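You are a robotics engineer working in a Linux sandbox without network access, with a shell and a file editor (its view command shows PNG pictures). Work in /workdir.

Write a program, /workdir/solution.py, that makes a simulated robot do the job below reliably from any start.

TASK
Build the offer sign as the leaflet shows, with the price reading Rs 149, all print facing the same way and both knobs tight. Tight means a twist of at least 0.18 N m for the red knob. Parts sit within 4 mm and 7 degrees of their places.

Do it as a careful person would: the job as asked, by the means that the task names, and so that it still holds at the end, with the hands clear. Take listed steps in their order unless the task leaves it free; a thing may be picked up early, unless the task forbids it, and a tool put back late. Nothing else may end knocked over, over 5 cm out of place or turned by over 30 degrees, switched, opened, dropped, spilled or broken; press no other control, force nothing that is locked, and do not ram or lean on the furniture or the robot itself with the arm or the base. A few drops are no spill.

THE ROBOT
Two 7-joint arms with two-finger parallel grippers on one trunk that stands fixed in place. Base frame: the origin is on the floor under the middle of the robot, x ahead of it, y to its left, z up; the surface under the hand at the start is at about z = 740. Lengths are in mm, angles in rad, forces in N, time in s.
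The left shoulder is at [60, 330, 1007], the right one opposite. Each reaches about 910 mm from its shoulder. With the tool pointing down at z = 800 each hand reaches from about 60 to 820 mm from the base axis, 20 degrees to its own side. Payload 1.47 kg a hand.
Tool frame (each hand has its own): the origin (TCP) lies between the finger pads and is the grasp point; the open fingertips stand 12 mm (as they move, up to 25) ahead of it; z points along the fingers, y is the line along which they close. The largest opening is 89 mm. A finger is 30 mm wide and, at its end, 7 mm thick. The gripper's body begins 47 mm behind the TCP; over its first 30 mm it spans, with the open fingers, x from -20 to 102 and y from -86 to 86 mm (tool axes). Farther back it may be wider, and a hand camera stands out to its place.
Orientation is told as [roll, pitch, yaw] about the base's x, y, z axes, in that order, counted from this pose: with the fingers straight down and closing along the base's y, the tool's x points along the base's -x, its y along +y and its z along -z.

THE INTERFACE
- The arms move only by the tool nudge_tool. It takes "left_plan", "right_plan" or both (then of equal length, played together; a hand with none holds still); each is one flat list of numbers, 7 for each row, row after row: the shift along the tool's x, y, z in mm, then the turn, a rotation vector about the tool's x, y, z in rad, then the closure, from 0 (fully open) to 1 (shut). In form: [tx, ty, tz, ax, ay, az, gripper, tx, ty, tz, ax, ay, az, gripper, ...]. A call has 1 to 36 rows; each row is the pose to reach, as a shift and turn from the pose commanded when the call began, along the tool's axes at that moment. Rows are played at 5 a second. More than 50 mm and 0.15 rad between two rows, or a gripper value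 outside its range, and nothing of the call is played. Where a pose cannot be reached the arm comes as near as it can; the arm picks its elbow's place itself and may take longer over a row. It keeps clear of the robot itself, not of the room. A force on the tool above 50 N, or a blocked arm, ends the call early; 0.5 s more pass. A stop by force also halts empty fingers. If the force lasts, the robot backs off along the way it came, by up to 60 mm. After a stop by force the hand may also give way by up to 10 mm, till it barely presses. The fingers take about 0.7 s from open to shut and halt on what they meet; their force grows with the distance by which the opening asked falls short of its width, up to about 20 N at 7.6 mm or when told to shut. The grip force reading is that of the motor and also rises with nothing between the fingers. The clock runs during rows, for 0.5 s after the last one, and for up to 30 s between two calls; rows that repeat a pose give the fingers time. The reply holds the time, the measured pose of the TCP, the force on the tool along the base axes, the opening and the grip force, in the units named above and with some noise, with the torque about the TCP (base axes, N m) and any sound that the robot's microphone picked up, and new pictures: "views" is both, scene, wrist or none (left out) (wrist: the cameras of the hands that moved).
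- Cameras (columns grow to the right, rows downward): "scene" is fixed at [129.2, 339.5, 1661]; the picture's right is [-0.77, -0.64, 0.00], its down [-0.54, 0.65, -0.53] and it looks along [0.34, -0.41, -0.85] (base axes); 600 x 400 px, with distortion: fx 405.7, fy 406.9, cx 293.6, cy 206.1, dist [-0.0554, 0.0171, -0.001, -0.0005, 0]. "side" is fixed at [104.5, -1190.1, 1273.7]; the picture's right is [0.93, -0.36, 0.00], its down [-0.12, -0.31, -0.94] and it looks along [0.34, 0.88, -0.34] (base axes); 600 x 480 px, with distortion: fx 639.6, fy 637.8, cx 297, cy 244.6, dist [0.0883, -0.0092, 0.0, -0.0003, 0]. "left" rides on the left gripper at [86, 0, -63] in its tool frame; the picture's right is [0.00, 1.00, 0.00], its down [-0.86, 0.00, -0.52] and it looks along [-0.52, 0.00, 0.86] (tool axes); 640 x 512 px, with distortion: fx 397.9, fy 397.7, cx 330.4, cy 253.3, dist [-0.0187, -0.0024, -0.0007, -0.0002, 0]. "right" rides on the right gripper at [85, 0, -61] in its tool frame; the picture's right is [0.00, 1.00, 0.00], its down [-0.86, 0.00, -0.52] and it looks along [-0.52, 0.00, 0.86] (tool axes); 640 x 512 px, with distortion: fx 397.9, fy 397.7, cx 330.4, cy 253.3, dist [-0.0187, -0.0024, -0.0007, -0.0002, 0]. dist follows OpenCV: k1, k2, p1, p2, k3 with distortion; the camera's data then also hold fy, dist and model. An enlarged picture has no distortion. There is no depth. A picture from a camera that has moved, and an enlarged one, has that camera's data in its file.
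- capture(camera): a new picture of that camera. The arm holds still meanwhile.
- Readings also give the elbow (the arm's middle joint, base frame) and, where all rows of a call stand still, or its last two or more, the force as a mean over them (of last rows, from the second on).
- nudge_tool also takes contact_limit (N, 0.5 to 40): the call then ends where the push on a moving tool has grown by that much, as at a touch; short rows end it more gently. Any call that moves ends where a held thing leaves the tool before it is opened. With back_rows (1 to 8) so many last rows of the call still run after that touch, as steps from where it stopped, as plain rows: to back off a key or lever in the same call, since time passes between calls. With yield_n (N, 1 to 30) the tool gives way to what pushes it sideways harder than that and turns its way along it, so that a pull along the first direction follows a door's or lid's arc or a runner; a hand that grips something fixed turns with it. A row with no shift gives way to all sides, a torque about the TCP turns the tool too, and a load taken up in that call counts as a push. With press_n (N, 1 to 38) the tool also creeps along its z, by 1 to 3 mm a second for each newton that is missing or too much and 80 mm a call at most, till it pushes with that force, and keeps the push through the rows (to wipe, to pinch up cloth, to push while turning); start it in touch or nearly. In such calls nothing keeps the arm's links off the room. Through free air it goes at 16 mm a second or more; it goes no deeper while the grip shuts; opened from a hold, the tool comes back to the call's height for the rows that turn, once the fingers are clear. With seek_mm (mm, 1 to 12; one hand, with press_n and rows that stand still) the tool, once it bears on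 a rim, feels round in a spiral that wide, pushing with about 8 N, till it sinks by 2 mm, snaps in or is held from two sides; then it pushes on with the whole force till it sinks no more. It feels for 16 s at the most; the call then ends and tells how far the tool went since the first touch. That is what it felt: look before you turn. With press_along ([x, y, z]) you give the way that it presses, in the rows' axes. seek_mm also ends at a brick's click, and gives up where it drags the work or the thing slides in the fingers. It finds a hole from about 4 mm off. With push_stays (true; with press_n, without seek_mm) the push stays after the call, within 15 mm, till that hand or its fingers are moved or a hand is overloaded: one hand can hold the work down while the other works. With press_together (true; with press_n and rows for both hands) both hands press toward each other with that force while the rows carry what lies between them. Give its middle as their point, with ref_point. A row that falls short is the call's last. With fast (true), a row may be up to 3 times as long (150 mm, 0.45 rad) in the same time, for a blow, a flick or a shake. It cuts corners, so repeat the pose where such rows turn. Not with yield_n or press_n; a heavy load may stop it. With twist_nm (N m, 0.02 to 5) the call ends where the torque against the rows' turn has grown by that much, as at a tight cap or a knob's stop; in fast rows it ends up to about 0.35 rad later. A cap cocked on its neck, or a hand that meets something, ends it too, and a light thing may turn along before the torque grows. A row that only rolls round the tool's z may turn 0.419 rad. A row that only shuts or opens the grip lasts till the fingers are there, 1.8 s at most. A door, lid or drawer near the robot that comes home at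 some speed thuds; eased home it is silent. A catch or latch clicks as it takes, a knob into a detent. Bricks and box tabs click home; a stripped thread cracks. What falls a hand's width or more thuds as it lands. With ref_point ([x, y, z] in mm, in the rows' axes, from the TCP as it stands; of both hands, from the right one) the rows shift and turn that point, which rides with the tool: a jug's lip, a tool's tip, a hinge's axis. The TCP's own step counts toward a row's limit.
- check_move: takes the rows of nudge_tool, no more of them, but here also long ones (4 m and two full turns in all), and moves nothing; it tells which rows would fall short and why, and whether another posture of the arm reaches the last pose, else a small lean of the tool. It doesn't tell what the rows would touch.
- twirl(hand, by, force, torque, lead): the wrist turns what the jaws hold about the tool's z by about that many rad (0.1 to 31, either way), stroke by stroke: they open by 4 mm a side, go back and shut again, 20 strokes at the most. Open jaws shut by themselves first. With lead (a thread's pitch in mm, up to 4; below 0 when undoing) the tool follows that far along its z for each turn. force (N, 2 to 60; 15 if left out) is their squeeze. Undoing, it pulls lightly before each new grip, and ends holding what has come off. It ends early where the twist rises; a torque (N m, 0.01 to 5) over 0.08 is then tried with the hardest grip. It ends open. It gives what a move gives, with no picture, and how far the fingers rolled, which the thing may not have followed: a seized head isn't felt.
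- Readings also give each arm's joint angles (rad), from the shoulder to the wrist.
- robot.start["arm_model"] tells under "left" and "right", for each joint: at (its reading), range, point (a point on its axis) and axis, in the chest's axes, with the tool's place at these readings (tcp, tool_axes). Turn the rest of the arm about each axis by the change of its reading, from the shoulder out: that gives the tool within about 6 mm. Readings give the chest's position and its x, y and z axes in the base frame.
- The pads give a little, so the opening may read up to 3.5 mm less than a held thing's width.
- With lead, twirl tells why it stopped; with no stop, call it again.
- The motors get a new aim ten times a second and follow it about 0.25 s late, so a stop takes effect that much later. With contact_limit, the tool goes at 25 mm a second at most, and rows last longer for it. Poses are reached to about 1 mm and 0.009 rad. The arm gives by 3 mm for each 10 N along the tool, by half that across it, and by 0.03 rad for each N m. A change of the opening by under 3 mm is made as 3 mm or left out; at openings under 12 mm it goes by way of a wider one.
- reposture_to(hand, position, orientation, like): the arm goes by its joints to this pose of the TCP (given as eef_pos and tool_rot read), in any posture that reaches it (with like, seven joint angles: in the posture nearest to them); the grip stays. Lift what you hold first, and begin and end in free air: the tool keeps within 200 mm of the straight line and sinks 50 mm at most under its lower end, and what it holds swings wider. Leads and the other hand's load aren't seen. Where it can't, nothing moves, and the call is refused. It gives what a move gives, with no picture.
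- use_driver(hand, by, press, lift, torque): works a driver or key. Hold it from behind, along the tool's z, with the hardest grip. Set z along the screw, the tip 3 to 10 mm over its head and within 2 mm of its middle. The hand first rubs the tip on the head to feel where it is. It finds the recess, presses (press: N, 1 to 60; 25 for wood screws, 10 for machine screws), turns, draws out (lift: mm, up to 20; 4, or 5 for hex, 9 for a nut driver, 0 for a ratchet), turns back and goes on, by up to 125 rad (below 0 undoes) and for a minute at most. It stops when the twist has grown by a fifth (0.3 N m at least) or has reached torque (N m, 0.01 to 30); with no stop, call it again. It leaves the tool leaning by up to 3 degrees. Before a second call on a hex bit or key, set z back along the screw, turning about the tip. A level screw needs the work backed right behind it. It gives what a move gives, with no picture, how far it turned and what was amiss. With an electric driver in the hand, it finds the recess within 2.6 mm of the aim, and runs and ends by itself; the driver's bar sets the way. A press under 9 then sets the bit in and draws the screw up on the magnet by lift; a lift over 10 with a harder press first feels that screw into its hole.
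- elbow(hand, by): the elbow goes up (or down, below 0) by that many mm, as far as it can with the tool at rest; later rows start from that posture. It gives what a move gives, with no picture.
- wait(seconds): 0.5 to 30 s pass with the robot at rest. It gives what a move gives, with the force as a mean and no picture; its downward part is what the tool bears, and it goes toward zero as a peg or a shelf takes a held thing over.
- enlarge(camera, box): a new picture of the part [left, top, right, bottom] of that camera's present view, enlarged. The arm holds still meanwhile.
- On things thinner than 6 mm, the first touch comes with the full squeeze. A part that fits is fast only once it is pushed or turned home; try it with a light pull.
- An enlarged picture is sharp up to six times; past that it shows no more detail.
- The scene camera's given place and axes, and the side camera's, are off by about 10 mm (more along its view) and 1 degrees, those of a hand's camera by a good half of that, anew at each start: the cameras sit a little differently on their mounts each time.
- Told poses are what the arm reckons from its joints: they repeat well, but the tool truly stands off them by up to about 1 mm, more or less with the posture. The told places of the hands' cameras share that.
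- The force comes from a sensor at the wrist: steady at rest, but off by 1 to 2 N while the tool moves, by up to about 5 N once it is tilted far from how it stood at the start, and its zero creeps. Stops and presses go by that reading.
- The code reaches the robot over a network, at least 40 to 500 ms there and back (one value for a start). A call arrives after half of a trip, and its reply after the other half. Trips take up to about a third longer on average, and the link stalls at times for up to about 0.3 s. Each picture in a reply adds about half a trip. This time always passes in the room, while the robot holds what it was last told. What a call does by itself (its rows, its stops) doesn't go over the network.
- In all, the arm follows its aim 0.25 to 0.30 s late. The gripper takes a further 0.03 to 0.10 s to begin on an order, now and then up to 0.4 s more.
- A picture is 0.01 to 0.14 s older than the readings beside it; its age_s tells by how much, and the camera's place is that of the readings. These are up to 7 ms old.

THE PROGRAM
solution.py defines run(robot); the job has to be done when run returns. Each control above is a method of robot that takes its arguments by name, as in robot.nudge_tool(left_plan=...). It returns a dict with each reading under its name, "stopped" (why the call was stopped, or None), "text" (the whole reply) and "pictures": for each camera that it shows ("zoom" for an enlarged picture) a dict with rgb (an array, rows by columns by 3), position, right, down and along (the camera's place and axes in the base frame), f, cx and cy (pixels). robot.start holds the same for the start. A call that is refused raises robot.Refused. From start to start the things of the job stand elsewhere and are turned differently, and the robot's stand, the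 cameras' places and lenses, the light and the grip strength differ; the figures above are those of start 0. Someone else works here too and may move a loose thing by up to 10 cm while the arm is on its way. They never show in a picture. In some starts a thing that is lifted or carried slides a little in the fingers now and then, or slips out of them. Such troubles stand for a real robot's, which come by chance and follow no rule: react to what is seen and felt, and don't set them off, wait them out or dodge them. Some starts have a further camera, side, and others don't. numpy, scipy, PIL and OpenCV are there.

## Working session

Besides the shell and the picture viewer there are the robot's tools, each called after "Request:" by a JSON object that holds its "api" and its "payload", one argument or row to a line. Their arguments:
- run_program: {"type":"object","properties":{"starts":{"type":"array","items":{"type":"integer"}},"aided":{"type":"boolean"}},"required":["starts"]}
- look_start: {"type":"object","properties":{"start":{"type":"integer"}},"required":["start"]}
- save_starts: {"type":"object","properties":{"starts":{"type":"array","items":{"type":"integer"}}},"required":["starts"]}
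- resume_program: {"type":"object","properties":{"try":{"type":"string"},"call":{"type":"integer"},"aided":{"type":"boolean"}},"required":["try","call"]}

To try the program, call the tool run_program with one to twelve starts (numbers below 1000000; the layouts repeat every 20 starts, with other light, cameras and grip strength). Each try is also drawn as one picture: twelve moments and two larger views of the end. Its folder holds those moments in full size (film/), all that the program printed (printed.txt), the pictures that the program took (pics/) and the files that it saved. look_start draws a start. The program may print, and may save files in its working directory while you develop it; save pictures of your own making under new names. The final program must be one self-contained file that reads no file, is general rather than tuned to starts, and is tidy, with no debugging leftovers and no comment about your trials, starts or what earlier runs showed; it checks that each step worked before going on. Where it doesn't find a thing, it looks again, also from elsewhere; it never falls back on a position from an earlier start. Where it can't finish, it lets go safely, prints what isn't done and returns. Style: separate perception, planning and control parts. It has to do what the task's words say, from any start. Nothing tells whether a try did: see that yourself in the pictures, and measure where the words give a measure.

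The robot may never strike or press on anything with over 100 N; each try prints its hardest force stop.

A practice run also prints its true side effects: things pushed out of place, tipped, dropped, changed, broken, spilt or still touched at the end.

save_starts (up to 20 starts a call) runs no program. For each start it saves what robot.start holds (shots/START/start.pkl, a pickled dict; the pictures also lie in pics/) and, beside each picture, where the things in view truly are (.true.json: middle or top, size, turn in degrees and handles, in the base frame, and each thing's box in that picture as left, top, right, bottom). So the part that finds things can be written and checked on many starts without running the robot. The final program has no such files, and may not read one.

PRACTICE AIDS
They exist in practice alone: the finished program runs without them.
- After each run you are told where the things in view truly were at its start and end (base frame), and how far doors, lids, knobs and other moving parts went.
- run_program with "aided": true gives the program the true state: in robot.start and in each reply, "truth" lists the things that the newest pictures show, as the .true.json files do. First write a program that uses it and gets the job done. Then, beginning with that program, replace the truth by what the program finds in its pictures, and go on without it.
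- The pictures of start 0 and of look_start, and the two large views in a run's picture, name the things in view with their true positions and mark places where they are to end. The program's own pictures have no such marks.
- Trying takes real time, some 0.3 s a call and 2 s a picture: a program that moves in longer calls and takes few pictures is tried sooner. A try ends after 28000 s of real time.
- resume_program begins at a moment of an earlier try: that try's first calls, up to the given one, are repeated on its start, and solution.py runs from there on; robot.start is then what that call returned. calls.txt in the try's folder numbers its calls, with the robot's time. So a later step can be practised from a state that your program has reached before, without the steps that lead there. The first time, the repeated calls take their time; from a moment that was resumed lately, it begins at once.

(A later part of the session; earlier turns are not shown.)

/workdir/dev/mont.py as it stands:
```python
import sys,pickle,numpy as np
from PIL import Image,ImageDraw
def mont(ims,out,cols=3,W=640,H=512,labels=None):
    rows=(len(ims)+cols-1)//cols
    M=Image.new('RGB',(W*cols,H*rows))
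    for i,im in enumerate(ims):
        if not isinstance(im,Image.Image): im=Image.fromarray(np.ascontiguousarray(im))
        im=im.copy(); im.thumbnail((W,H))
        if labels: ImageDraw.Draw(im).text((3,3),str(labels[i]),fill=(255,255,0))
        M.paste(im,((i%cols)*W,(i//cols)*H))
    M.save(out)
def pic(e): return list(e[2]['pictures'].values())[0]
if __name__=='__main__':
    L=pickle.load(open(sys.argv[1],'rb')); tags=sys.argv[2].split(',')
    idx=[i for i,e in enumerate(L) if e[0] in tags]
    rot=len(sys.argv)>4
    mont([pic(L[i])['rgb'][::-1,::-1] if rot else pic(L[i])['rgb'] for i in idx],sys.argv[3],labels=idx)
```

```bash
cd /workdir; cat src/f_control.py; cat dev/tr.sh; cat dev/pics.py
```

```text
from e_plan import *

# =============================================================================
# Control: one arm
# =============================================================================


class Setback(Exception):
    """A step didn't go as planned."""


class Arm:
    """One arm with its gripper and camera, and the part that it holds."""

    def __init__(self, robot, hand, readings):
        self.robot, self.hand, self.readings = robot, hand, readings
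        self.side = 1 if hand == "left" else -1
        shoulder = np.array(readings["arm_model"][hand]["point"][0]) @ np.array(readings["chest axes"])
        self.reach = Reach(readings["chest position"] + shoulder)
        self.camera = Camera(readings["pictures"][hand], self.tool)
        self.aim, self.closure = self.tool, 0.0
        self.load = self.grip = self.release = None

    def reading(self, name):
        return np.array(self.readings[f"{self.hand}_{name}"])

    @property
    def tool(self):
        return pose(self.reading("eef_pos"), Rotation.from_euler("xyz", self.reading("tool_rot")).as_matrix() @ TOOL_DOWN)

    @property
    def opening(self):
        return float(np.clip(self.reading("gripper_width"), 0, OPEN))

    @property
    def empty(self):
        return self.opening < 0.3

    @property
    def twist(self):
        return 180 + self.side * np.degrees(self.reading("joint angles")[6])

    @property
    def cargo(self):
        return self.load and (self.load.shape, self.grip)

    @property
    def grasp(self):
        return Grasp(inverse(self.grip), inverse(self.grip), self.opening, self.release)

    def call(self, control, **arguments):
        try:
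            reply = getattr(self.robot, control)(**arguments)
        except self.robot.Refused as refusal:
            raise Setback(f"{control} was refused: {refusal}") from refusal
        self.readings.update(reply)
        return reply

    def play(self, poses, closures=None, **options):
        """Plays poses as rows, and returns why the arm stopped early, or None."""
        closures = closures or [self.closure] * len(poses)
        for first in range(0, len(poses), 18):
            batch = list(zip(poses, closures))[first:first + 18]
            rows = [np.r_[difference(inverse(self.aim) @ T, np.eye(4)), closure] for T, closure in batch]
            reply = self.call("nudge_tool", **{f"{self.hand}_plan": np.ravel(rows).tolist()}, **options)
            self.aim, self.closure = batch[-1]
            short = "out of reach" in reply["text"] and np.any(np.greater(gap(self.tool, self.aim), (3, 1.5)))
            stopped = reply["stopped"] or ("out of reach" if short else None)
            if stopped:
                self.aim = self.tool
            if self.load:
                self.load.pose = self.tool @ self.grip
            if stopped:
                return stopped
        return None

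    def line(self, goal, step=ROW_SHIFT, **options):
        return self.play([*between(self.aim, goal, step), goal], **options)

    def glide(self, poses):
        """Plays poses through free air, and learns how the arm comes to rest off its aim."""
        stopped = self.play(poses)
        if stopped:
            raise Setback(f"the {self.hand} arm stopped: {stopped}")
        self.aim = stepped(self.aim, 0.4 * difference(self.tool, self.aim))

    def shift_to(self, goal, step=ROW_SHIFT):
        self.glide([*between(self.aim, goal, step), goal])

    def travel(self, goal, obstacles, opening=None):
        """Goes to a pose by a clear route; empty fingers take the opening on the way."""
        if self.load or opening is None:
            opening = self.opening
        poses = route(self.reach, self.aim, self.twist, goal, max(opening, self.opening), obstacles, self.cargo)
        if poses is None:
            raise Setback(f"there is no clear way for the {self.hand} hand")
        if not self.load:
            self.closure = 1 - opening / OPEN
        self.glide(poses or [goal])

    def set_fingers(self, opening):
        self.play([self.aim], [1 - opening / OPEN])

    def hold(self, part, grip, release):
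        self.load, self.grip, self.release = part, grip, release

    def let_go(self, opening=None):
        self.load = None
        self.set_fingers(opening or self.release)

    def wrench(self):
        """The mean force and torque on the resting tool."""
        self.call("wait", seconds=0.5)
        return np.r_[self.reading("wrist_force"), self.reading("wrist_torque")]

    def look(self):
        self.call("wait", seconds=0.5)
        picture = self.call("capture", camera=self.hand)["pictures"][self.hand]
        return View(picture, self.camera, self.tool, self.opening, self.load)

    def raise_elbow(self):
        self.call("elbow", hand=self.hand, by=150)
        self.aim = self.tool

    @property
    def plain_joints(self):
        """Roughly, the joint angles of the plain elbow-up posture at the present pose."""
        bearing = np.radians(heading(self.reach.wrist(self.tool)))
        return self.reading("joint angles") * (0, 0, 0, 1, 0, 0, 1) + (-self.side * bearing, 0, 0, 0, 0, 1.4, 0)

    @property
    def contortion(self):
        return np.abs(self.reading("joint angles") - self.plain_joints)[[0, 2, 4]].max()

    def unwind(self):
        try:
            self.call("reposture_to", hand=self.hand, position=self.reading("eef_pos").tolist(),
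                      orientation=self.reading("tool_rot").tolist(), like=self.plain_joints.tolist())
        except Setback:
            self.raise_elbow()
        self.aim = self.tool
#!/bin/bash
# tr.sh run from to [exclude-regex] [width]: trace lines between two sim times
awk -v a=$2 -v b=$3 '$1>=a && $1<=b' /workdir/runs/$1/trace.txt | grep -v "${4:-NOTHING}" | cut -c1-${5:-170}
"""pics.py run call,call,... [cols] [W]: montage of the recorded pictures taken at these call numbers (1-based as in the trace)"""
import sys,pickle,cv2; sys.path.insert(0,'/workdir/dev')
from mont import mont
start,log=pickle.load(open('/workdir/runs/%s/rec.pkl'%sys.argv[1],'rb'))
calls=[int(a) for a in sys.argv[2].split(',')]; ims=[]
for c in calls:
    while not log[c-1][2]['pictures']: c-=1
    ims.append(cv2.imdecode(list(log[c-1][2]['pictures'].values())[0]['rgb'],1))
W=int(sys.argv[4]) if len(sys.argv)>4 else 640
mont(ims,'/tmp/m.png',int(sys.argv[3]) if len(sys.argv)>3 else 2,W,W*4//5,labels=calls)
```

```bash
cd /workdir; cat src/c_vision.py
```

```text
from b_parts import *

# =============================================================================
# Perception: pictures
# =============================================================================


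def ramp(values, low, high):
    return np.clip((values - low) / (high - low), 0, 1)


class Camera:
    """A hand's camera: its told place on the tool, how far it sits off that, and how it shows the table's colour."""

    def __init__(self, picture, tool):
        axes = Rotation.from_matrix(np.c_[picture["right"], picture["down"], picture["along"]])
        self.mount = inverse(tool) @ pose(picture["position"], axes.as_matrix())
        self.error = np.eye(4)
        self.table_colour = None


class View:
    """One picture, without distortion, and what rode on the hand when it was taken."""

    def __init__(self, picture, camera, tool, opening, load=None):
        self.camera, self.tool, self.load = camera, tool, load
        self.screens = [(None, tool, finger_boxes(opening))] + ([(load, load.pose, load.shape.boxes)] if load else [])
        self.focal, self.centre = picture["f"], np.array([picture["cx"], picture["cy"]])
        rgb = np.ascontiguousarray(picture["rgb"])
        if "dist" in picture:
            lens = np.array([[self.focal, 0, picture["cx"]], [0, picture["fy"], picture["cy"]], [0, 0, 1]])
            ideal = lens.copy()
            ideal[1, 1] = self.focal
            rgb = cv2.undistort(rgb, lens, np.array(picture["dist"], float), None, ideal)
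        self.image = cv2.GaussianBlur(rgb.astype(np.float32), (0, 0), 0.8)
        self.told = tool @ camera.mount
        self.tones = {}

    @property
    def pose(self):
        return self.told @ self.camera.error

    def project(self, points):
        """Pixels of base-frame points, and whether each lies in the picture."""
        local = apply(inverse(self.pose), points)
        pixels = self.centre + self.focal * local[..., :2] / np.maximum(local[..., 2:], 1)
        inside = (pixels > 4) & (pixels < np.array(self.image.shape[1::-1]) - 5)
        return pixels, inside.all(axis=-1) & (local[..., 2] > 30)

    def hides(self, points, others, target):
        """Which base-frame points lie behind the fingers, what they hold, or other bodies."""
        eye, result = self.pose[:3, 3], np.zeros(len(points), bool)
        for body, T, boxes in self.screens + [(body, body.pose, body.shape.boxes) for body in others]:
            if body is not target:
                back = inverse(T)
                result |= hidden(apply(back, points), apply(back, eye), boxes, -0.8)
        return result

    def clear(self):
        """The part of the picture that the fingers and their load leave free."""
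        if "clear" not in self.tones:
            mask = np.ones(self.image.shape[:2], np.uint8)
            for _, T, boxes in self.screens:
                for corners in box_corners(boxes + [[-2], [2]]):
                    pixels = np.clip(self.project(apply(T, corners))[0], -3e3, 3e3)
                    cv2.fillConvexPoly(mask, cv2.convexHull(pixels.astype(np.int32)), 0)
            self.tones["clear"] = mask
        return np.float32(self.tones["clear"])

    def tone(self, name):
        """How much each pixel looks like a material, from 0 to 1."""
        if name not in self.tones:
            self.tones[name] = np.uint8(255 * tone_map(self.image, self.camera.table_colour, name) + 0.5)
        return self.tones[name] / np.float32(255)

    def tones_at(self, name, points, others, target):
        """How much each of some base-frame points looks like a material, leaving out the hidden ones."""
        pixels, inside = self.project(points)
        return sample(self.tone(name), pixels[None])[0][inside & ~self.hides(points, others, target)]


def sample(image, pixels):
    pixels = pixels.astype(np.float32)
    return cv2.remap(image, pixels[..., 0], pixels[..., 1], cv2.INTER_LINEAR, borderMode=cv2.BORDER_REPLICATE)


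def chroma(colours):
    """Greenness, warmth and brightness, all as logarithms."""
    red, green, blue = np.moveaxis(np.log(colours + 12), -1, 0)
    return green - (red + blue) / 2, red - blue, (red + green + blue) / 3


def table_colour(views):
    """The commonest colour among the greenish greys of some pictures."""
    colours = np.concatenate([view.image[::6, ::6][view.clear()[::6, ::6] > 0] for view in views])
    green, warm, bright = chroma(colours)
    plain = (np.abs(warm + 0.1) < 0.4) & (bright > np.log(55))
    return np.median(colours[plain & (green > np.percentile(green[plain], 50))], axis=0)


def tone_map(image, table, name):
    green, warm, bright = (value - reference for value, reference in zip(chroma(image), chroma(table)))
    if name == "yellow":
        return ramp(green, 0.05, 0.12) * ramp(warm, 0.15, 0.35) * ramp(3 * green - warm, -0.3, -0.15)
    if name == "red":
        return ramp(-green, 0.2, 0.32) * ramp(warm, 0.35, 0.55)
    if name == "wood":
        return ramp(warm, 0.28, 0.4) * ramp(-np.abs(green + 0.04), -0.16, -0.1)
    green = green - 0.04 * ramp(image.mean(axis=2), 205, 235)
    if name == "table":
        return ramp(-np.abs(green), -0.07, -0.03) * ramp(-np.abs(warm), -0.32, -0.2) * ramp(bright, -1.1, -0.9)
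    grey = ramp(-green, 0.03, 0.065) * ramp(green, -0.25, -0.17) * ramp(-warm, -0.42, -0.3)
    if name == "dark":
        return grey * ramp(-bright, -0.3, -0.1)
    if name == "black":
        return ramp(-bright, 0.3, 0.55) * ramp(-warm, -0.32, -0.2) * np.maximum(grey, ramp(-bright, 0.8, 1.0))
    return grey * ramp(bright, -0.5, -0.1)


# =============================================================================
# Perception: fitting a part's edges to pictures
# =============================================================================


def visible_edges(shape, eye, stride=1):
    """Edge points that an eye in the part's frame sees, their directions, their outward sides,
    and which of them lie on the outline."""
    edges = shape.edges[::stride]
    points, along, first, second, radius = edges[:, :3], edges[:, 3:6], edges[:, 6:9], edges[:, 9:12], edges[:, 12:13]
    rays = unit(points - eye)
    facing = [(normal * rays).sum(axis=1) < -0.02 for normal in (first, second)]
    rim = facing[0] ^ facing[1]
    outward = unit(np.cross(along, rays))
    outward *= np.where((outward * (first + second)).sum(axis=1) < 0, -1, 1)[:, None]
    lift = np.where(rim[:, None], outward, unit(first + second))
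    points = points + np.abs(radius) * lift
    seen = np.where(radius[:, 0] < 0, rim, facing[0] | facing[1])
    seen &= ~hidden(points + (0.3 + 0.5 * np.maximum(radius, 0)) * lift - 0.3 * rays, eye, shape.boxes, 0.1)
    rim &= ~hidden(points + 1.5 * outward + 400 * rays, eye, shape.boxes, 0)
    return points[seen], along[seen], outward[seen], rim[seen]


class Edges:
    """A body's edges as one view should show them, and what the picture holds across each."""

    def __init__(self, view, body, T, others, spacing):
        camera = view.pose
        self.view, self.shape = view, body.shape
        self.scale = view.focal / np.linalg.norm(apply(T, body.shape.middle) - camera[:3, 3])
        stride = int(np.ceil(spacing / self.scale))
        points, along, outward, rim = visible_edges(body.shape, apply(inverse(T), camera[:3, 3]), stride)
        points = apply(T, points)
        pixels, keep = view.project(points)
        keep &= ~view.hides(points, others, body)
        self.pixels, self.rim, points = pixels[keep], rim[keep], points[keep]
        local = apply(inverse(camera), points)
        along, outward = (v[keep] @ T[:3, :3].T @ camera[:3, :3] for v in (along, outward))
        along, outward = (v[:, :2] * local[:, 2:] - local[:, :2] * v[:, 2:] for v in (along, outward))
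        self.normals = unit(along[:, ::-1] * (1, -1))
        self.normals *= np.where((self.normals * outward).sum(axis=1) < 0, -1, 1)[:, None]
        pull = np.c_[self.normals, -(self.normals * local[:, :2]).sum(axis=1) / local[:, 2]]
        pull = (view.focal / local[:, 2:] * pull) @ camera[:3, :3].T
        self.slopes = np.c_[pull, np.cross(points, pull)]

    def __len__(self):
        return len(self.pixels)

    def across(self, image, reach):
        lines = self.pixels[:, None] + np.arange(-reach, reach + 1)[:, None] * self.normals[:, None]
        along = 1.5 * self.normals[:, None, ::-1] * (1, -1)
        return sum(sample(image, lines + k * along) for k in (-1, 0, 1)) / 3

    def steps(self, reach):
        """The picture's slope across each edge, and the strength of its peaks from 0 to 1."""
        colours = self.across(self.view.image, reach + 1)
        slope = np.linalg.norm(colours[:, 2:] - colours[:, :-2], axis=2)
        contrast = slope / (colours[:, 1:-1].mean(axis=2) + 30)
        peaks = np.zeros(slope.shape, bool)
        peaks[:, 1:-1] = (slope[:, 1:-1] >= slope[:, 2:]) & (slope[:, 1:-1] > slope[:, :-2])
        return slope, peaks * contrast ** 2 / (contrast ** 2 + 0.1 ** 2)

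    def nearest(self, reach):
        """The offset in pixels and the strength of the picture's edge next to each point."""
        slope, strength = self.steps(reach + 1)
        offsets, rows = np.arange(-reach - 1, reach + 2), np.arange(len(self))
        best = np.clip((strength * np.exp(-2 * (offsets / reach) ** 2)).argmax(axis=1), 1, 2 * reach + 1)
        before, at, after = (slope[rows, best + k] for k in (-1, 0, 1))
        fraction = np.clip(0.5 * (before - after) / np.minimum(before - 2 * at + after, -1e-6), -0.5, 0.5)
        return offsets[best] + fraction, strength[rows, best]

    def merits(self, reach):
        """A function of blur: how well each point would sit at each offset, by edges and by colour."""
        strength = self.steps(reach)[1] * np.where(self.rim, 1.0, 0.5)[:, None]
        if self.shape.tone:
            drop = -np.gradient(self.across(self.view.tone(self.shape.tone), reach), axis=1)
            strength = 0.6 * strength + 1.5 * self.rim[:, None] * drop

        def blurred(blur):
            table = gaussian_filter1d(strength, blur, axis=1, mode="constant") * 2.5 * blur
            return np.clip(table, -0.5, 1.2 if self.shape.tone else 0.8)
        return blurred


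def search(body, views, freedom, others, start, size, random):
    """The best pose within about `size` times the freedom, by narrowing random trials."""
    T = twisted(body.pose, freedom @ start)
    sets = [edges for edges in (Edges(view, body, T, others, 6) for view in views) if len(edges) > 3]
    if not sets:
        return start
    slopes = [edges.slopes @ freedom for edges in sets]
    reaches = [int(np.clip(2.5 * size * np.linalg.norm(slope, axis=1).max(), 4, 80)) for slope in slopes]
    merits = [edges.merits(reach) for edges, reach in zip(sets, reaches)]
    trials = size * random.standard_normal((1500, 6))
    for fineness in (7, 12, 20, 32):
        trials[0] = 0
        total = -0.004 * sum(map(len, sets)) * ((start + trials) ** 2).sum(axis=1)
        for slope, reach, merit in zip(slopes, reaches, merits):
            columns = np.clip(slope @ trials.T + reach + 0.5, 0, 2 * reach).astype(np.intp)
            total += np.take_along_axis(merit(max(0.9, reach / fineness)), columns, axis=1).sum(axis=0)
        best = trials[np.argsort(-total)[:30]]
        scatter = (best - best.mean(axis=0)) / np.sqrt(len(best))
        noise = 0.6 * random.standard_normal((900, 30)) @ scatter + 0.03 * size * random.standard_normal((900, 6))
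        trials = np.vstack([best[:1], best, best[np.arange(900) % 30 // 2] + noise])
    return start + best[:3].mean(axis=0)


def faces(view, T):
    """Whether a view looks at the front of a part with this pose."""
    return unit(view.pose[:3, 3] - T[:3, 3]) @ T[:3, 1] < -0.2


def colour_match(body, T, views, others):
    """How well the views show a body's own colour where it would be, from 0 to 1. The hand shades what it holds."""
    tone, points = body.shape.marks or (body.shape.tone, body.shape.core)
    points, values = apply(T, points), []
    for view in views:
        if view.load is not body and (body.kind != "poster" or faces(view, T)):
            values.extend(view.tones_at(tone, points, others, body))
    return ramp(np.mean([0.65, *values]), 0.2, 0.65)


@dataclass
class Fit:
    """A pose; for each view the share and the count of its edge points; and how well the views fix it."""
    pose: np.ndarray
    shares: list
    counts: list
    colour: float
    information: np.ndarray

    @property
    def support(self):
        return self.colour * np.dot(self.shares, self.counts) / (sum(self.counts) + 10)

    @property
    def evidence(self):
        """Edge points borne out, less those that are missing."""
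        return np.dot(self.colour * np.array(self.shares) - 0.45, self.counts)


def fit(body, views, freedom, others=(), rounds=(1.0, 0.35)):
    """Fits a body to the views. Each view may be off a little, as the arm's readings are."""
    random, state = np.random.default_rng(0), np.zeros(6)
    for size in rounds:
        state = search(body, views, freedom, others, state, size, random)
    play = spread(pose(body.middle), 0.4, 0.1)
    offsets = np.zeros((len(views), 6))
    for width in (2.0, 1.4, 1.0, 0.8):
        T = twisted(body.pose, freedom @ state)
        normal, right, terms, shares, counts = np.eye(6), -state, [], [], []
        for view, offset in zip(views, offsets):
            edges = Edges(view, body, twisted(T, play @ offset), others, 3)
            tolerance = width * max(1.0, 0.25 * edges.scale)
            misses, strength = edges.nearest(int(2 * tolerance + 1)) if len(edges) else np.zeros((2, 0))
            weights = 0.3 * strength / (1 + (misses / tolerance) ** 2) ** 2 / tolerance ** 2
            shared, own = edges.slopes @ freedom, edges.slopes @ play
            misses_before = misses + own @ offset
            solver = np.linalg.solve(np.eye(6) + own.T * weights @ own, own.T * weights)
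            weighed = shared.T * weights - (shared.T * weights @ own) @ solver
            normal, right = normal + weighed @ shared, right + weighed @ misses_before
            terms.append((solver, misses_before, shared))
            worth = np.where(edges.rim, 1.0, 0.4)
            hits = ramp(strength, 0.15, 0.5) * ramp(-np.abs(misses) / tolerance, -2.0, -1.0)
            shares.append(hits @ worth / max(worth.sum(), 1))
            counts.append(worth.sum())
        step = np.linalg.solve(normal, right)
        offsets = [solver @ (misses - shared @ step) for solver, misses, shared in terms]
        state = state + step
    back = np.linalg.inv(freedom)
    T = twisted(body.pose, freedom @ state)
    return Fit(T, shares, counts, colour_match(body, T, views, others), back.T @ (normal - np.eye(6)) @ back)


def follow(body, views, others, frame, shifts, turns, wider=4):
    """Fits a body where it is thought to be, or further off if the pictures clearly say so."""
    near = fit(body, views, spread(frame, shifts, turns), others, (0.6,))
    shifts, turns = (np.where(np.greater_equal(sizes, 1), wider, 1) * sizes for sizes in (shifts, turns))
    far = fit(body, views, spread(frame, shifts, turns), others)
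    return far if far.evidence > near.evidence + 0.03 * sum(near.counts) + 2 else near


# =============================================================================
# Perception: maps of the table
# =============================================================================

CELL = 2.5
MAP_X, MAP_Y = np.arange(200, 1040, CELL), np.arange(-680, 680, CELL)
GRID = np.stack(np.meshgrid(MAP_X, MAP_Y, indexing="ij"), axis=-1)


def layer(view, image, height):
    """A picture drawn onto a level plane."""
    corner = np.array([[0, CELL, MAP_X[0]], [CELL, 0, MAP_Y[0]], [0, 0, height], [0, 0, 1]])
    lens = np.array([[view.focal, 0, view.centre[0]], [0, view.focal, view.centre[1]], [0, 0, 1]])
    mapping = lens @ inverse(view.pose)[:3] @ corner
    drawn = cv2.warpPerspective(image, mapping, GRID.shape[1::-1], flags=cv2.INTER_LINEAR | cv2.WARP_INVERSE_MAP)
    ahead = (GRID - view.pose[:2, 3]) @ view.pose[:2, 2] + (height - view.pose[2, 3]) * view.pose[2, 2] > 0
    return drawn * (ahead if drawn.ndim == 2 else ahead[..., None])


def tone_slice(views, tone, height):
    """How much the views agree that a material fills each cell of a level plane."""
    seen = sum(layer(view, view.clear(), height) for view in views)
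    votes = sum(layer(view, view.clear() * view.tone(tone), height) for view in views)
    return (votes / (seen + 0.1)) ** 2


def rectangle_kernel(length, width, yaw, border):
    """Weights that average over a turned rectangle, less its surroundings."""
    reach = int((np.hypot(length, width) / 2 + border) / CELL) + 1
    x, y = np.mgrid[-reach:reach + 1, -reach:reach + 1] * CELL
    c, s = np.cos(np.radians(yaw)), np.sin(np.radians(yaw))
    outside = np.maximum(np.abs(c * x + s * y) - length / 2, np.abs(c * y - s * x) - width / 2)
    inner, outer = ramp(-outside, -1, 1), ramp(outside, 1, 3) * ramp(-outside, -border - 1, -border + 1)
    return (inner / inner.sum() - outer / outer.sum()).astype(np.float32)


def peaks(scores, least, apart, most):
    """The cells of a map's highest peaks."""
    scores, found = scores.copy(), []
    while len(found) < most and scores.max() > least:
        cell = np.unravel_index(scores.argmax(), scores.shape)
        found.append(cell)
        cv2.circle(scores, (int(cell[1]), int(cell[0])), int(apart / CELL), -1, -1)
    return found


def rectangles(plane, length, width, least, most):
    """Places and headings at which a map shows a rectangle."""
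    rows, columns = np.nonzero(plane > least)
    if not len(rows):
        return []
    crop = np.s_[max(rows.min() - 8, 0):rows.max() + 9, max(columns.min() - 8, 0):columns.max() + 9]
    yaws = np.arange(0, 180, 5 if length > 100 else 15 if length > width else 180)
    scores = np.array([cv2.filter2D(plane[crop], -1, rectangle_kernel(length, width, yaw, 10),
                                    borderType=cv2.BORDER_CONSTANT) for yaw in yaws])
    cells = peaks(scores.max(axis=0), least, 0.45 * length + 6, most)
    return [(GRID[crop][cell], yaws[scores[:, cell[0], cell[1]].argmax()]) for cell in cells]


def map_values(plane, points):
    cells = (np.asarray(points)[..., :2] - (MAP_X[0], MAP_Y[0])) / CELL + 0.5
    cells = np.clip(cells, 0, np.array(plane.shape) - 1).astype(int)
    return plane[cells[..., 0], cells[..., 1]]
```

```bash
cd /workdir; cat src/d_find.py
```

```text
from c_vision import *

# =============================================================================
# Perception: the foot, and the cameras' places on the hands
# =============================================================================


def level(T, height=TABLE):
    """The upright pose at T's place and heading."""
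    return pose((*T[:2, 3], height), turn(EZ, heading(T[:3, 0])))


def foot_sightings(view, others=()):
    """Fits of the foot to one picture, wherever it shows a yellow label on a dark plate."""
    dark, found = tone_slice([view], "dark", TABLE + PLATE_TOP), []
    for place, yaw in rectangles(tone_slice([view], "yellow", TABLE + PLATE_TOP), 131, 19, 0.25, 4):
        for angle in (yaw, yaw + 180):
            T = pose((*place, TABLE), turn(EZ, angle)) @ pose((0, -LABEL_Y, 0))
            plate = apply(T, np.mgrid[-100:101:20, -15:41:14, 0:1].reshape(3, -1).T)
            if map_values(dark, plate).mean() > 0.45:
                body = Body("foot", T)
                result = fit(body, [view], spread(body.centred, (6, 6, 12), (1, 1, 3)), others)
                if result.support > 0.6 and abs(result.pose[2, 3] - TABLE) < 25 and lean(result.pose) < 4:
                    found.append((view, result))
    return found


def agreeing(sightings):
    """The best-supported group of sightings that put the foot in one place."""
    groups = [[other for other in sightings if np.all(np.less(gap(other[1].pose, one.pose), (32, 6)))]
              for _, one in sightings]
    return max(groups, key=lambda group: sum(result.support ** 4 for _, result in group), default=[])


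def jaw_sighting(views):
    """A fit of the open fingers, which stay sharp in the mean of one camera's pictures."""
    view = copy.copy(views[0])
    view.image, view.screens = np.mean([other.image for other in views], axis=0), []
    return view, fit(Body("jaws", view.tool), [view], spread(view.tool, 5, 0.5), rounds=(1.0, 0.6, 0.25))


def calibrate(camera, sightings, views):
    """Works out how a camera really sits on its hand, from sightings of the foot and of its own fingers.

    Returns the foot's pose, or None if the views disagree.
    """
    def record(view, result):
        frame = spread(result.pose, 1, np.degrees(1))
        doubt = np.linalg.inv(frame.T @ result.information @ frame + np.diag([1e-3] * 3 + [100] * 3))
        doubt += np.diag([0.3] * 3 + [0.001] * 3) ** 2
        return view, inverse(view.pose) @ result.pose, np.linalg.cholesky(np.linalg.inv(doubt)).T

    def miss(x, anchor, view, seen, weight):
        return weight @ difference(inverse(anchor) @ view.told @ stepped(np.eye(4), x[:6]) @ seen, np.eye(4))

    def misfit(x):
        return np.concatenate([*(miss(x, stepped(guess, x[6:]), *entry) for entry in records),
                               *(miss(x, entry[0].tool, *entry) for entry in jaws),
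                               x / ([10] * 3 + [0.02] * 3 + [50, 50, 1, 0.002, 0.002, 0.2])])

    records = [record(*sighting) for sighting in sightings]
    jaws = [record(view, result) for view, result in [jaw_sighting(views)] if result.shares[0] > 0.85]
    while len(records) >= 3:
        guess = level(records[-1][0].told @ records[-1][1])
        x = least_squares(misfit, np.zeros(12), loss="soft_l1", f_scale=2, x_scale=([1] * 3 + [0.003] * 3) * 2).x
        misses = np.linalg.norm(misfit(x).reshape(-1, 6), axis=1)[:len(records)]
        if misses.max() < 6:
            camera.error = stepped(np.eye(4), x[:6])
            return level(stepped(guess, x[6:]))
        del records[misses.argmax()]
    return None


# =============================================================================
# Perception: finding loose parts
# =============================================================================

ROLLS = [turn(EX, angle) for angle in (0, 40, -40, 90, -90, 180)]
UPENDED = pose((0, 0, 76), turn(EY, 180))
FLAT = [turn(EZ, way) @ turn(EX, 90 - rise) for way in (90, -90) for rise in (0, 30)]
# For each kind: the tone, height, length and width of what shows from above, and the attitudes that show so.
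OUTLINES = {
    "price rail": [("red", 16, 226, 26, ROLLS)],
    "top rail": [("black", 16, 226, 26, ROLLS)],
    "knob": [("red", 16, 25, 25, [np.eye(3), turn(EX, 180)]),
             ("red", 22, 26, 14, [turn(EX, 90), turn(EX, -90)])],
    "block": [("white", 65, 38, 20, [np.eye(3), turn(EX, 180)]),
              ("white", 20, 58, 38, FLAT),
              ("white", 37, 58, 20, [turn(EY, 90), turn(EY, -90)])],
    "post": [("white", 58, 20, 20, [turn(EZ, yaw) for yaw in (0, 30, 60)]),
             ("white", 14, 140, 12, [turn(EY, 93), turn(EY, -93)])],
    "poster": [("yellow", 45, 150, 14, [np.eye(3), turn(EZ, 180)])],
}


def resting(shape, rotation, place, floor):
    """The pose in which a shape with this attitude has its middle over the place and rests on the floor."""
    middle = rotation @ shape.middle
    return pose((*(place[:2] - middle[:2]), floor - (shape.corners @ rotation[2]).min()), rotation)


def best_views(body, views, others, count):
    """The views that show most of a body, and largest."""
    points, merits = apply(body.pose, body.shape.core), []
    for view in views:
        inside = view.project(points)[1] & (body.kind != "poster" or faces(view, body.pose))
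        share = (inside & ~view.hides(points, others, body)).mean() if inside.any() else 0
        merits.append((share > 0.3) * share ** 2 / np.linalg.norm(body.middle - view.pose[:3, 3]))
    return [views[k] for k in np.argsort(merits)[::-1][:count] if merits[k] > 0]


def rests(body, others, table):
    """Whether a body lies on the table, or may lie on a tray or on another body; on its head it needs a flat floor."""
    under = table.raised + sum(map(footprint, others))
    borne = map_values(under, apply(body.pose, body.shape.skin)).any()
    return -4 < body.bottom - TABLE < (6 if not borne else 12 if body.pose[2, 2] < -0.9 else 30)


def best_guess(guesses, views, others, table):
    """Fits each guess roughly and the better ones closely, and returns the best that rests on something."""
    def merit(pair):
        return pair[0].evidence + 4 * pair[0].pose[2, 2]

    kind = guesses[0].kind
    views = max((best_views(guess, views, others, 4) for guess in guesses[:2]), key=len)
    if len(views) < 2:
        return None
    turns = np.array((12, 4, 4) if "rail" in kind else (3, 1, 5) if kind == "poster" else (10, 10, 10))
    for shifts, share, rounds, keep in ((5, 1, (1.0,), 3), (2, 0.4, (1.0, 0.35), 1)):
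        fits = [(fit(guess, views, spread(guess.centred, shifts, share * turns), others, rounds), guess.shape)
                for guess in guesses]
        guesses = [Body(kind, result.pose, shape, views, result.support)
                   for result, shape in sorted(fits, key=merit, reverse=True)]
        guesses = [guess for guess in guesses if guess.support > 0.3 and rests(guess, others, table)][:keep]
        if guesses and kind == "block":
            poses = [guesses[0].pose, guesses[0].pose @ UPENDED]
            guesses += [Body(kind, max(poses, key=lambda T: T[2, 2]), SHAPES[text]) for text in ("1", "Rs")]
            guesses += [Body(kind, poses[1], guesses[0].shape)] * (keep > 1)
    return guesses[0] if guesses else None


def overlaps(body, other):
    return distance(apply(inverse(other.pose) @ body.pose, body.shape.core), other.shape.boxes) < 0


def detect(kind, views, others, table):
    """All parts of a kind that the views show on the table apart from the other bodies, the surest first."""
    found = []
    for tone, height, length, width, attitudes in OUTLINES[kind]:
        known, plane = [*others, *sure(found)], tone_slice(views, tone, TABLE + height) * table.open
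        for other in known:
            if other.bottom < TABLE + height < other.top + 12 and other.kind != "foot":
                plane *= 1 - cv2.dilate(footprint(other), disc(3))
        for place, yaw in rectangles(plane, length, width, 0.25, 10):
            guesses = [Body(kind, resting(SHAPES[kind], turn(EZ, yaw) @ attitude, place, TABLE + floor))
                       for attitude in attitudes for floor in ((2, 14) if "rail" in kind and attitude[2, 2] == 1 else (5,))]
            found += filter(None, [best_guess(guesses, views, known, table)])
    kept = []
    for body in sorted(found, key=lambda body: -body.support):
        if not any(overlaps(body, other) or overlaps(other, body) for other in [*others, *kept]):
            kept.append(body)
    return kept


def sure(bodies):
    return [body for body in bodies if body.support > 0.7]


# =============================================================================
# Perception: print
# =============================================================================

HALF_TURN = pose(rotation=turn(EZ, 180))


def face_picture(body, view, others, xs, y, zs):
    """A body's front as a view shows it, or None if it is hidden, far off or seen too obliquely."""
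    x, z = np.meshgrid(xs, zs)
    points = apply(body.pose, np.stack([x, np.full(x.shape, y), z], axis=-1))
    eye = apply(inverse(body.pose), view.pose[:3, 3]) - (0, y, zs.mean())
    pixels, inside = view.project(points)
    if (-eye[1] / (eye @ eye) < 1 / 1000 or not inside.all()
            or view.hides(points[2:-2:3, 2:-2:3].reshape(-1, 3), others, body).mean() > 0.22):
        return None
    return sample(view.image, pixels)


def glyph(text):
    """A block's face at one pixel to the mm."""
    half = BLOCK_WIDTHS[text] // 2 - 2
    canvas = np.ones((53 * 4, (2 * half + 1) * 4), np.float32)
    for stroke in STROKES[text]:
        cv2.polylines(canvas, [(np.array(stroke) + (half, -12)) * 4 + 2], False, 0, 14 if text == "Rs" else 21)
    return cv2.GaussianBlur(cv2.resize(canvas, None, fx=0.25, fy=0.25, interpolation=cv2.INTER_AREA), (0, 0), 1.2)


def likeness(face, text):
    matches = cv2.matchTemplate(face, glyph(text), cv2.TM_CCOEFF_NORMED)
    return matches[:, matches.shape[1] // 2 - 4:][:, :9].max()


def read_block(body, views, others):
    """What a block's front says: a text, "" if it is blank, or None if no view tells.

    A block whose print proves to stand on its head is turned over in the mind.
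    """
    scores = []
    for view in views:
        face = face_picture(body, view, others, np.arange(-24.0, 25), -10, np.arange(9.0, 68))
        if face is not None:
            grey = np.ascontiguousarray(face[..., 1])
            ink = 1 - np.percentile(grey[15:50, 12:37], 6) / np.median(grey[15:50, 12:37].max(axis=0))
            scores.append([[(ink > 0.2) * likeness(picture, text) for picture in (grey, cv2.flip(grey, -1))]
                           for text in STROKES])
    if not scores:
        return None
    both_ways = np.array(max(scores, key=np.max))
    best = both_ways.max(axis=1)
    second, first = np.argsort(best)[-2:]
    if best[first] > 0.68 and best[first] > best[second] + 0.04:
        if both_ways[first, 1] > both_ways[first, 0] + 0.06:
            body.pose = body.pose @ UPENDED
        return list(STROKES)[first]
    return "" if best[first] < 0.45 else None


def read_rail(body, views, others):
    """The rail's name if stars show on its front, "" if that is plain, or None if no view tells."""
    strengths = []
    for view in views:
        face = face_picture(body, view, others, np.arange(-75.0, 76), -13, np.arange(3.0, 13))
        if face is not None and np.median(tone_map(face, view.camera.table_colour, "red")) > 0.5:
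            line = gaussian_filter1d(chroma(face)[0][2:-2].mean(axis=0), 2)
            strengths.append(np.median(line[STARS + 75] - (line[STARS + 63] + line[STARS + 87]) / 2))
    return None if not strengths else "price rail" if max(strengths) > 0.08 else ""


# =============================================================================
# Perception: the table and what else stands on it
# =============================================================================


def disc(radius):
    return cv2.getStructuringElement(cv2.MORPH_ELLIPSE, (2 * int(radius / CELL) + 1,) * 2)


def footprint(body):
    """The map cells under a body."""
    mask = np.zeros(GRID.shape[:2], np.uint8)
    cells = (apply(body.pose, body.shape.corners)[:, :2] - GRID[0, 0]) / CELL + 0.5
    return cv2.fillConvexPoly(mask, cv2.convexHull(cells[:, ::-1].astype(np.int32)), 1)


def patches(mask, least):
    """The outlines of a mask's patches that cover at least so many square mm."""
    outlines = cv2.findContours(mask.astype(np.uint8), cv2.RETR_EXTERNAL, cv2.CHAIN_APPROX_SIMPLE)[0]
    return [outline for outline in outlines if cv2.contourArea(outline) * CELL ** 2 > least]


class Table:
    """Maps of the table: where it is bare, where parts may lie, its trays, and the clutter on it."""

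    def __init__(self, views, foot):
        plain, wood = tone_slice(views, "table", TABLE), tone_slice(views, "wood", TABLE + 10)
        cores = patches(cv2.morphologyEx(np.uint8(plain > 0.25), cv2.MORPH_OPEN, disc(12)), 1e4)
        top = cv2.fillConvexPoly(np.zeros(plain.shape, np.uint8), cv2.convexHull(np.vstack(cores)), 1)
        self.bare = top & (cv2.dilate(footprint(foot), disc(8)) | (plain > 0.04))
        self.trays = []
        for outline in patches(cv2.morphologyEx(np.uint8(wood > 0.16), cv2.MORPH_OPEN, disc(3)) & top, 1.5e4):
            (column, row), (length, width), angle = cv2.minAreaRect(outline)
            place = pose((*(GRID[0, 0] + CELL * np.array([row, column])), TABLE), turn(EZ, 90 - angle))
            self.trays.append(Body("tray", place, tray_shape(CELL * length, CELL * width)))
        self.raised = sum(map(footprint, self.trays), np.zeros_like(top))
        seen = sum(layer(view, view.clear(), TABLE) for view in views) > 0.5
        clutter = np.maximum.accumulate(top, axis=0) & seen & (self.bare + self.raised == 0)
        clutter = cv2.morphologyEx(cv2.morphologyEx(clutter, cv2.MORPH_CLOSE, disc(6)), cv2.MORPH_OPEN, disc(30))
        self.open = top & (cv2.dilate(clutter, disc(25)) == 0)
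        clouds = []
        for height in np.arange(TABLE + 20, TABLE + 340, 20):
            clutter &= cv2.morphologyEx(np.uint8(tone_slice(views, "table", height) < 0.04), cv2.MORPH_CLOSE, disc(20))
            clouds.append(np.pad(GRID[::5, ::5][clutter[::5, ::5] > 0], ((0, 0), (0, 1)), constant_values=height))
        self.clutter = np.vstack(clouds)

    def tray_under(self, part):
        trays = (tray for tray in self.trays if map_values(cv2.dilate(footprint(tray), disc(15)), part.middle))
        return next(trays, None) if part.bottom > TABLE + 2.5 else None


# =============================================================================
# Perception: what is known of the scene
# =============================================================================

# How many parts of each kind there are, and how well pictures must bear one out.
KIT = {"price rail": (1, 0.6), "top rail": (1, 0.6), "poster": (1, 0.6), "block": (6, 0.42), "post": (2, 0.55),
       "knob": (2, 0.55)}


def family(kind):
    return "block" if kind in BLOCK_WIDTHS else kind


class Scene:
    """The table, the foot with the parts that are fitted to it, and the loose parts."""

    def __init__(self):
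        self.table = self.foot = None
        self.fitted, self.loose = [], []
        self.counted = False

    def bodies(self, *apart_from):
        return [body for body in (self.foot, *self.fitted, *self.loose) if body and body not in apart_from]

    def obstacles(self, *apart_from):
        """Points of all that a hand has to keep off. Until the parts are found, a post may stand anywhere."""
        clouds = [] if self.counted else [lattice((200, -650, TABLE + 165), (900, 650, TABLE + 165), 25)]
        if self.table:
            bodies = [body for body in self.table.trays + self.bodies() if body not in apart_from]
            clouds += [self.table.clutter] + [apply(body.pose, body.shape.skin) for body in bodies]
        return np.vstack(clouds)

    def room(self, *apart_from):
        """A map of the distance to the nearest thing or edge on the table."""
        taken = sum(map(footprint, self.bodies(*apart_from)), self.table.raised)
        return CELL * cv2.distanceTransform(self.table.bare & (taken == 0), cv2.DIST_L2, 5)

    def move_sign(self, foot):
        for body in self.fitted:
            body.pose = foot @ inverse(self.foot.pose) @ body.pose
        self.foot.pose = foot

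    def move_tray(self, tray, shift):
        for body in [*(part for part in self.loose if self.table.tray_under(part) is tray), tray]:
            body.pose, body.views = shifted(body.pose, shift), []
        self.table.raised |= footprint(tray)

    def follow_sign(self, views, wider=4):
        """Updates the foot's pose from new views, and tells whether they show it."""
        result = follow(self.foot, views, self.bodies(), self.foot.centred, (2, 2, 0.3), (0.1, 0.1, 1), wider)
        if result.support > 0.5:
            self.move_sign(level(result.pose))
        return result.support > 0.5

    def follow_part(self, part, views):
        """Updates a loose part's pose from views of which the last is new, and tells whether that shows it.

        If the older views disagree, the part is taken to have slid a little on what it lies on.
        """
        result = follow(part, views, self.bodies(), part.centred, 1.5, (2, 1, 1) if "rail" in part.kind else 2, 3)
        if result.shares[-1] < 0.7:
            slid = follow(part, views[-1:], self.bodies(), pose(part.middle), (2, 2, 0.5), (0.5, 0.5, 2), 3)
            if slid.shares[0] > max(0.6, result.shares[-1] + 0.15):
                result, views = slid, views[-1:]
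        seen = result.shares[-1] > 0.45 and colour_match(part, result.pose, views[-1:], self.bodies()) > 0.45
        if seen:
            part.pose, part.views, part.support = result.pose, views, result.support
        return seen

    def is_gone(self, part, views, least=2):
        """Whether at least so many views would show a part well, and don't."""
        others = self.bodies()
        clear = best_views(part, views, others, 3)
        return len(clear) >= least and fit(part, clear, spread(part.centred, 1.5, 1.5), others, (1.0,)).support < 0.36

    def is_lacking(self, part, views):
        """Whether a fitted part has left its place. A block stands in the shade, but hides its red pocket."""
        if family(part.kind) != "block":
            return self.is_gone(part, views, 1)
        pocket = apply(part.pose, lattice((-12, -6, 11.5), (12, 6, 11.5), 3))
        reds = np.concatenate([view.tones_at("red", pocket, self.bodies(), part) for view in views])
        return reds.sum() > 0.6 * len(reds) + 5

    def take_stock(self, views):
        """Forgets the loose parts that the views show to be gone, and looks in them for the missing ones."""
        self.loose = [part for part in self.loose if not self.is_gone(part, views)]
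        for kind, (count, least) in KIT.items():
            missing = count - sum(family(body.kind) == kind for body in self.bodies())
            if missing > 0:
                for part in detect(kind, views, self.bodies(), self.table)[:missing]:
                    if part.support > least:
                        part.read = kind not in ("block", "price rail")
                        self.loose.append(part)
        self.counted = True

    def study(self, part, views):
        """Tells from the views which side of a block or the price rail is its front, and what a block says.

        A part of which only the back shows is turned round in the mind, and stays unread.
        """
        others = self.bodies(part)
        if part.kind == "block":
            better = best_guess([part], views, others, self.table)
            if better:
                part.pose, part.shape, part.views = better.pose, better.shape, better.views
        sides = [Body(part.kind, part.pose @ way, part.shape) for way in (np.eye(4), HALF_TURN)]
        prints = [(read_block if part.kind == "block" else read_rail)(side, views, others) for side in sides]
        if prints[1] and not prints[0] or prints == ["", None]:
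            sides, prints = sides[::-1], prints[::-1]
        part.pose = sides[0].pose
        if prints[0] and not prints[1]:
            part.kind, part.shape, part.read = prints[0], SHAPES[prints[0]], True
            part.pose = fit(part, part.views, spread(part.centred, 1.5, 1.5), others, (1.0,)).pose
        return prints
```

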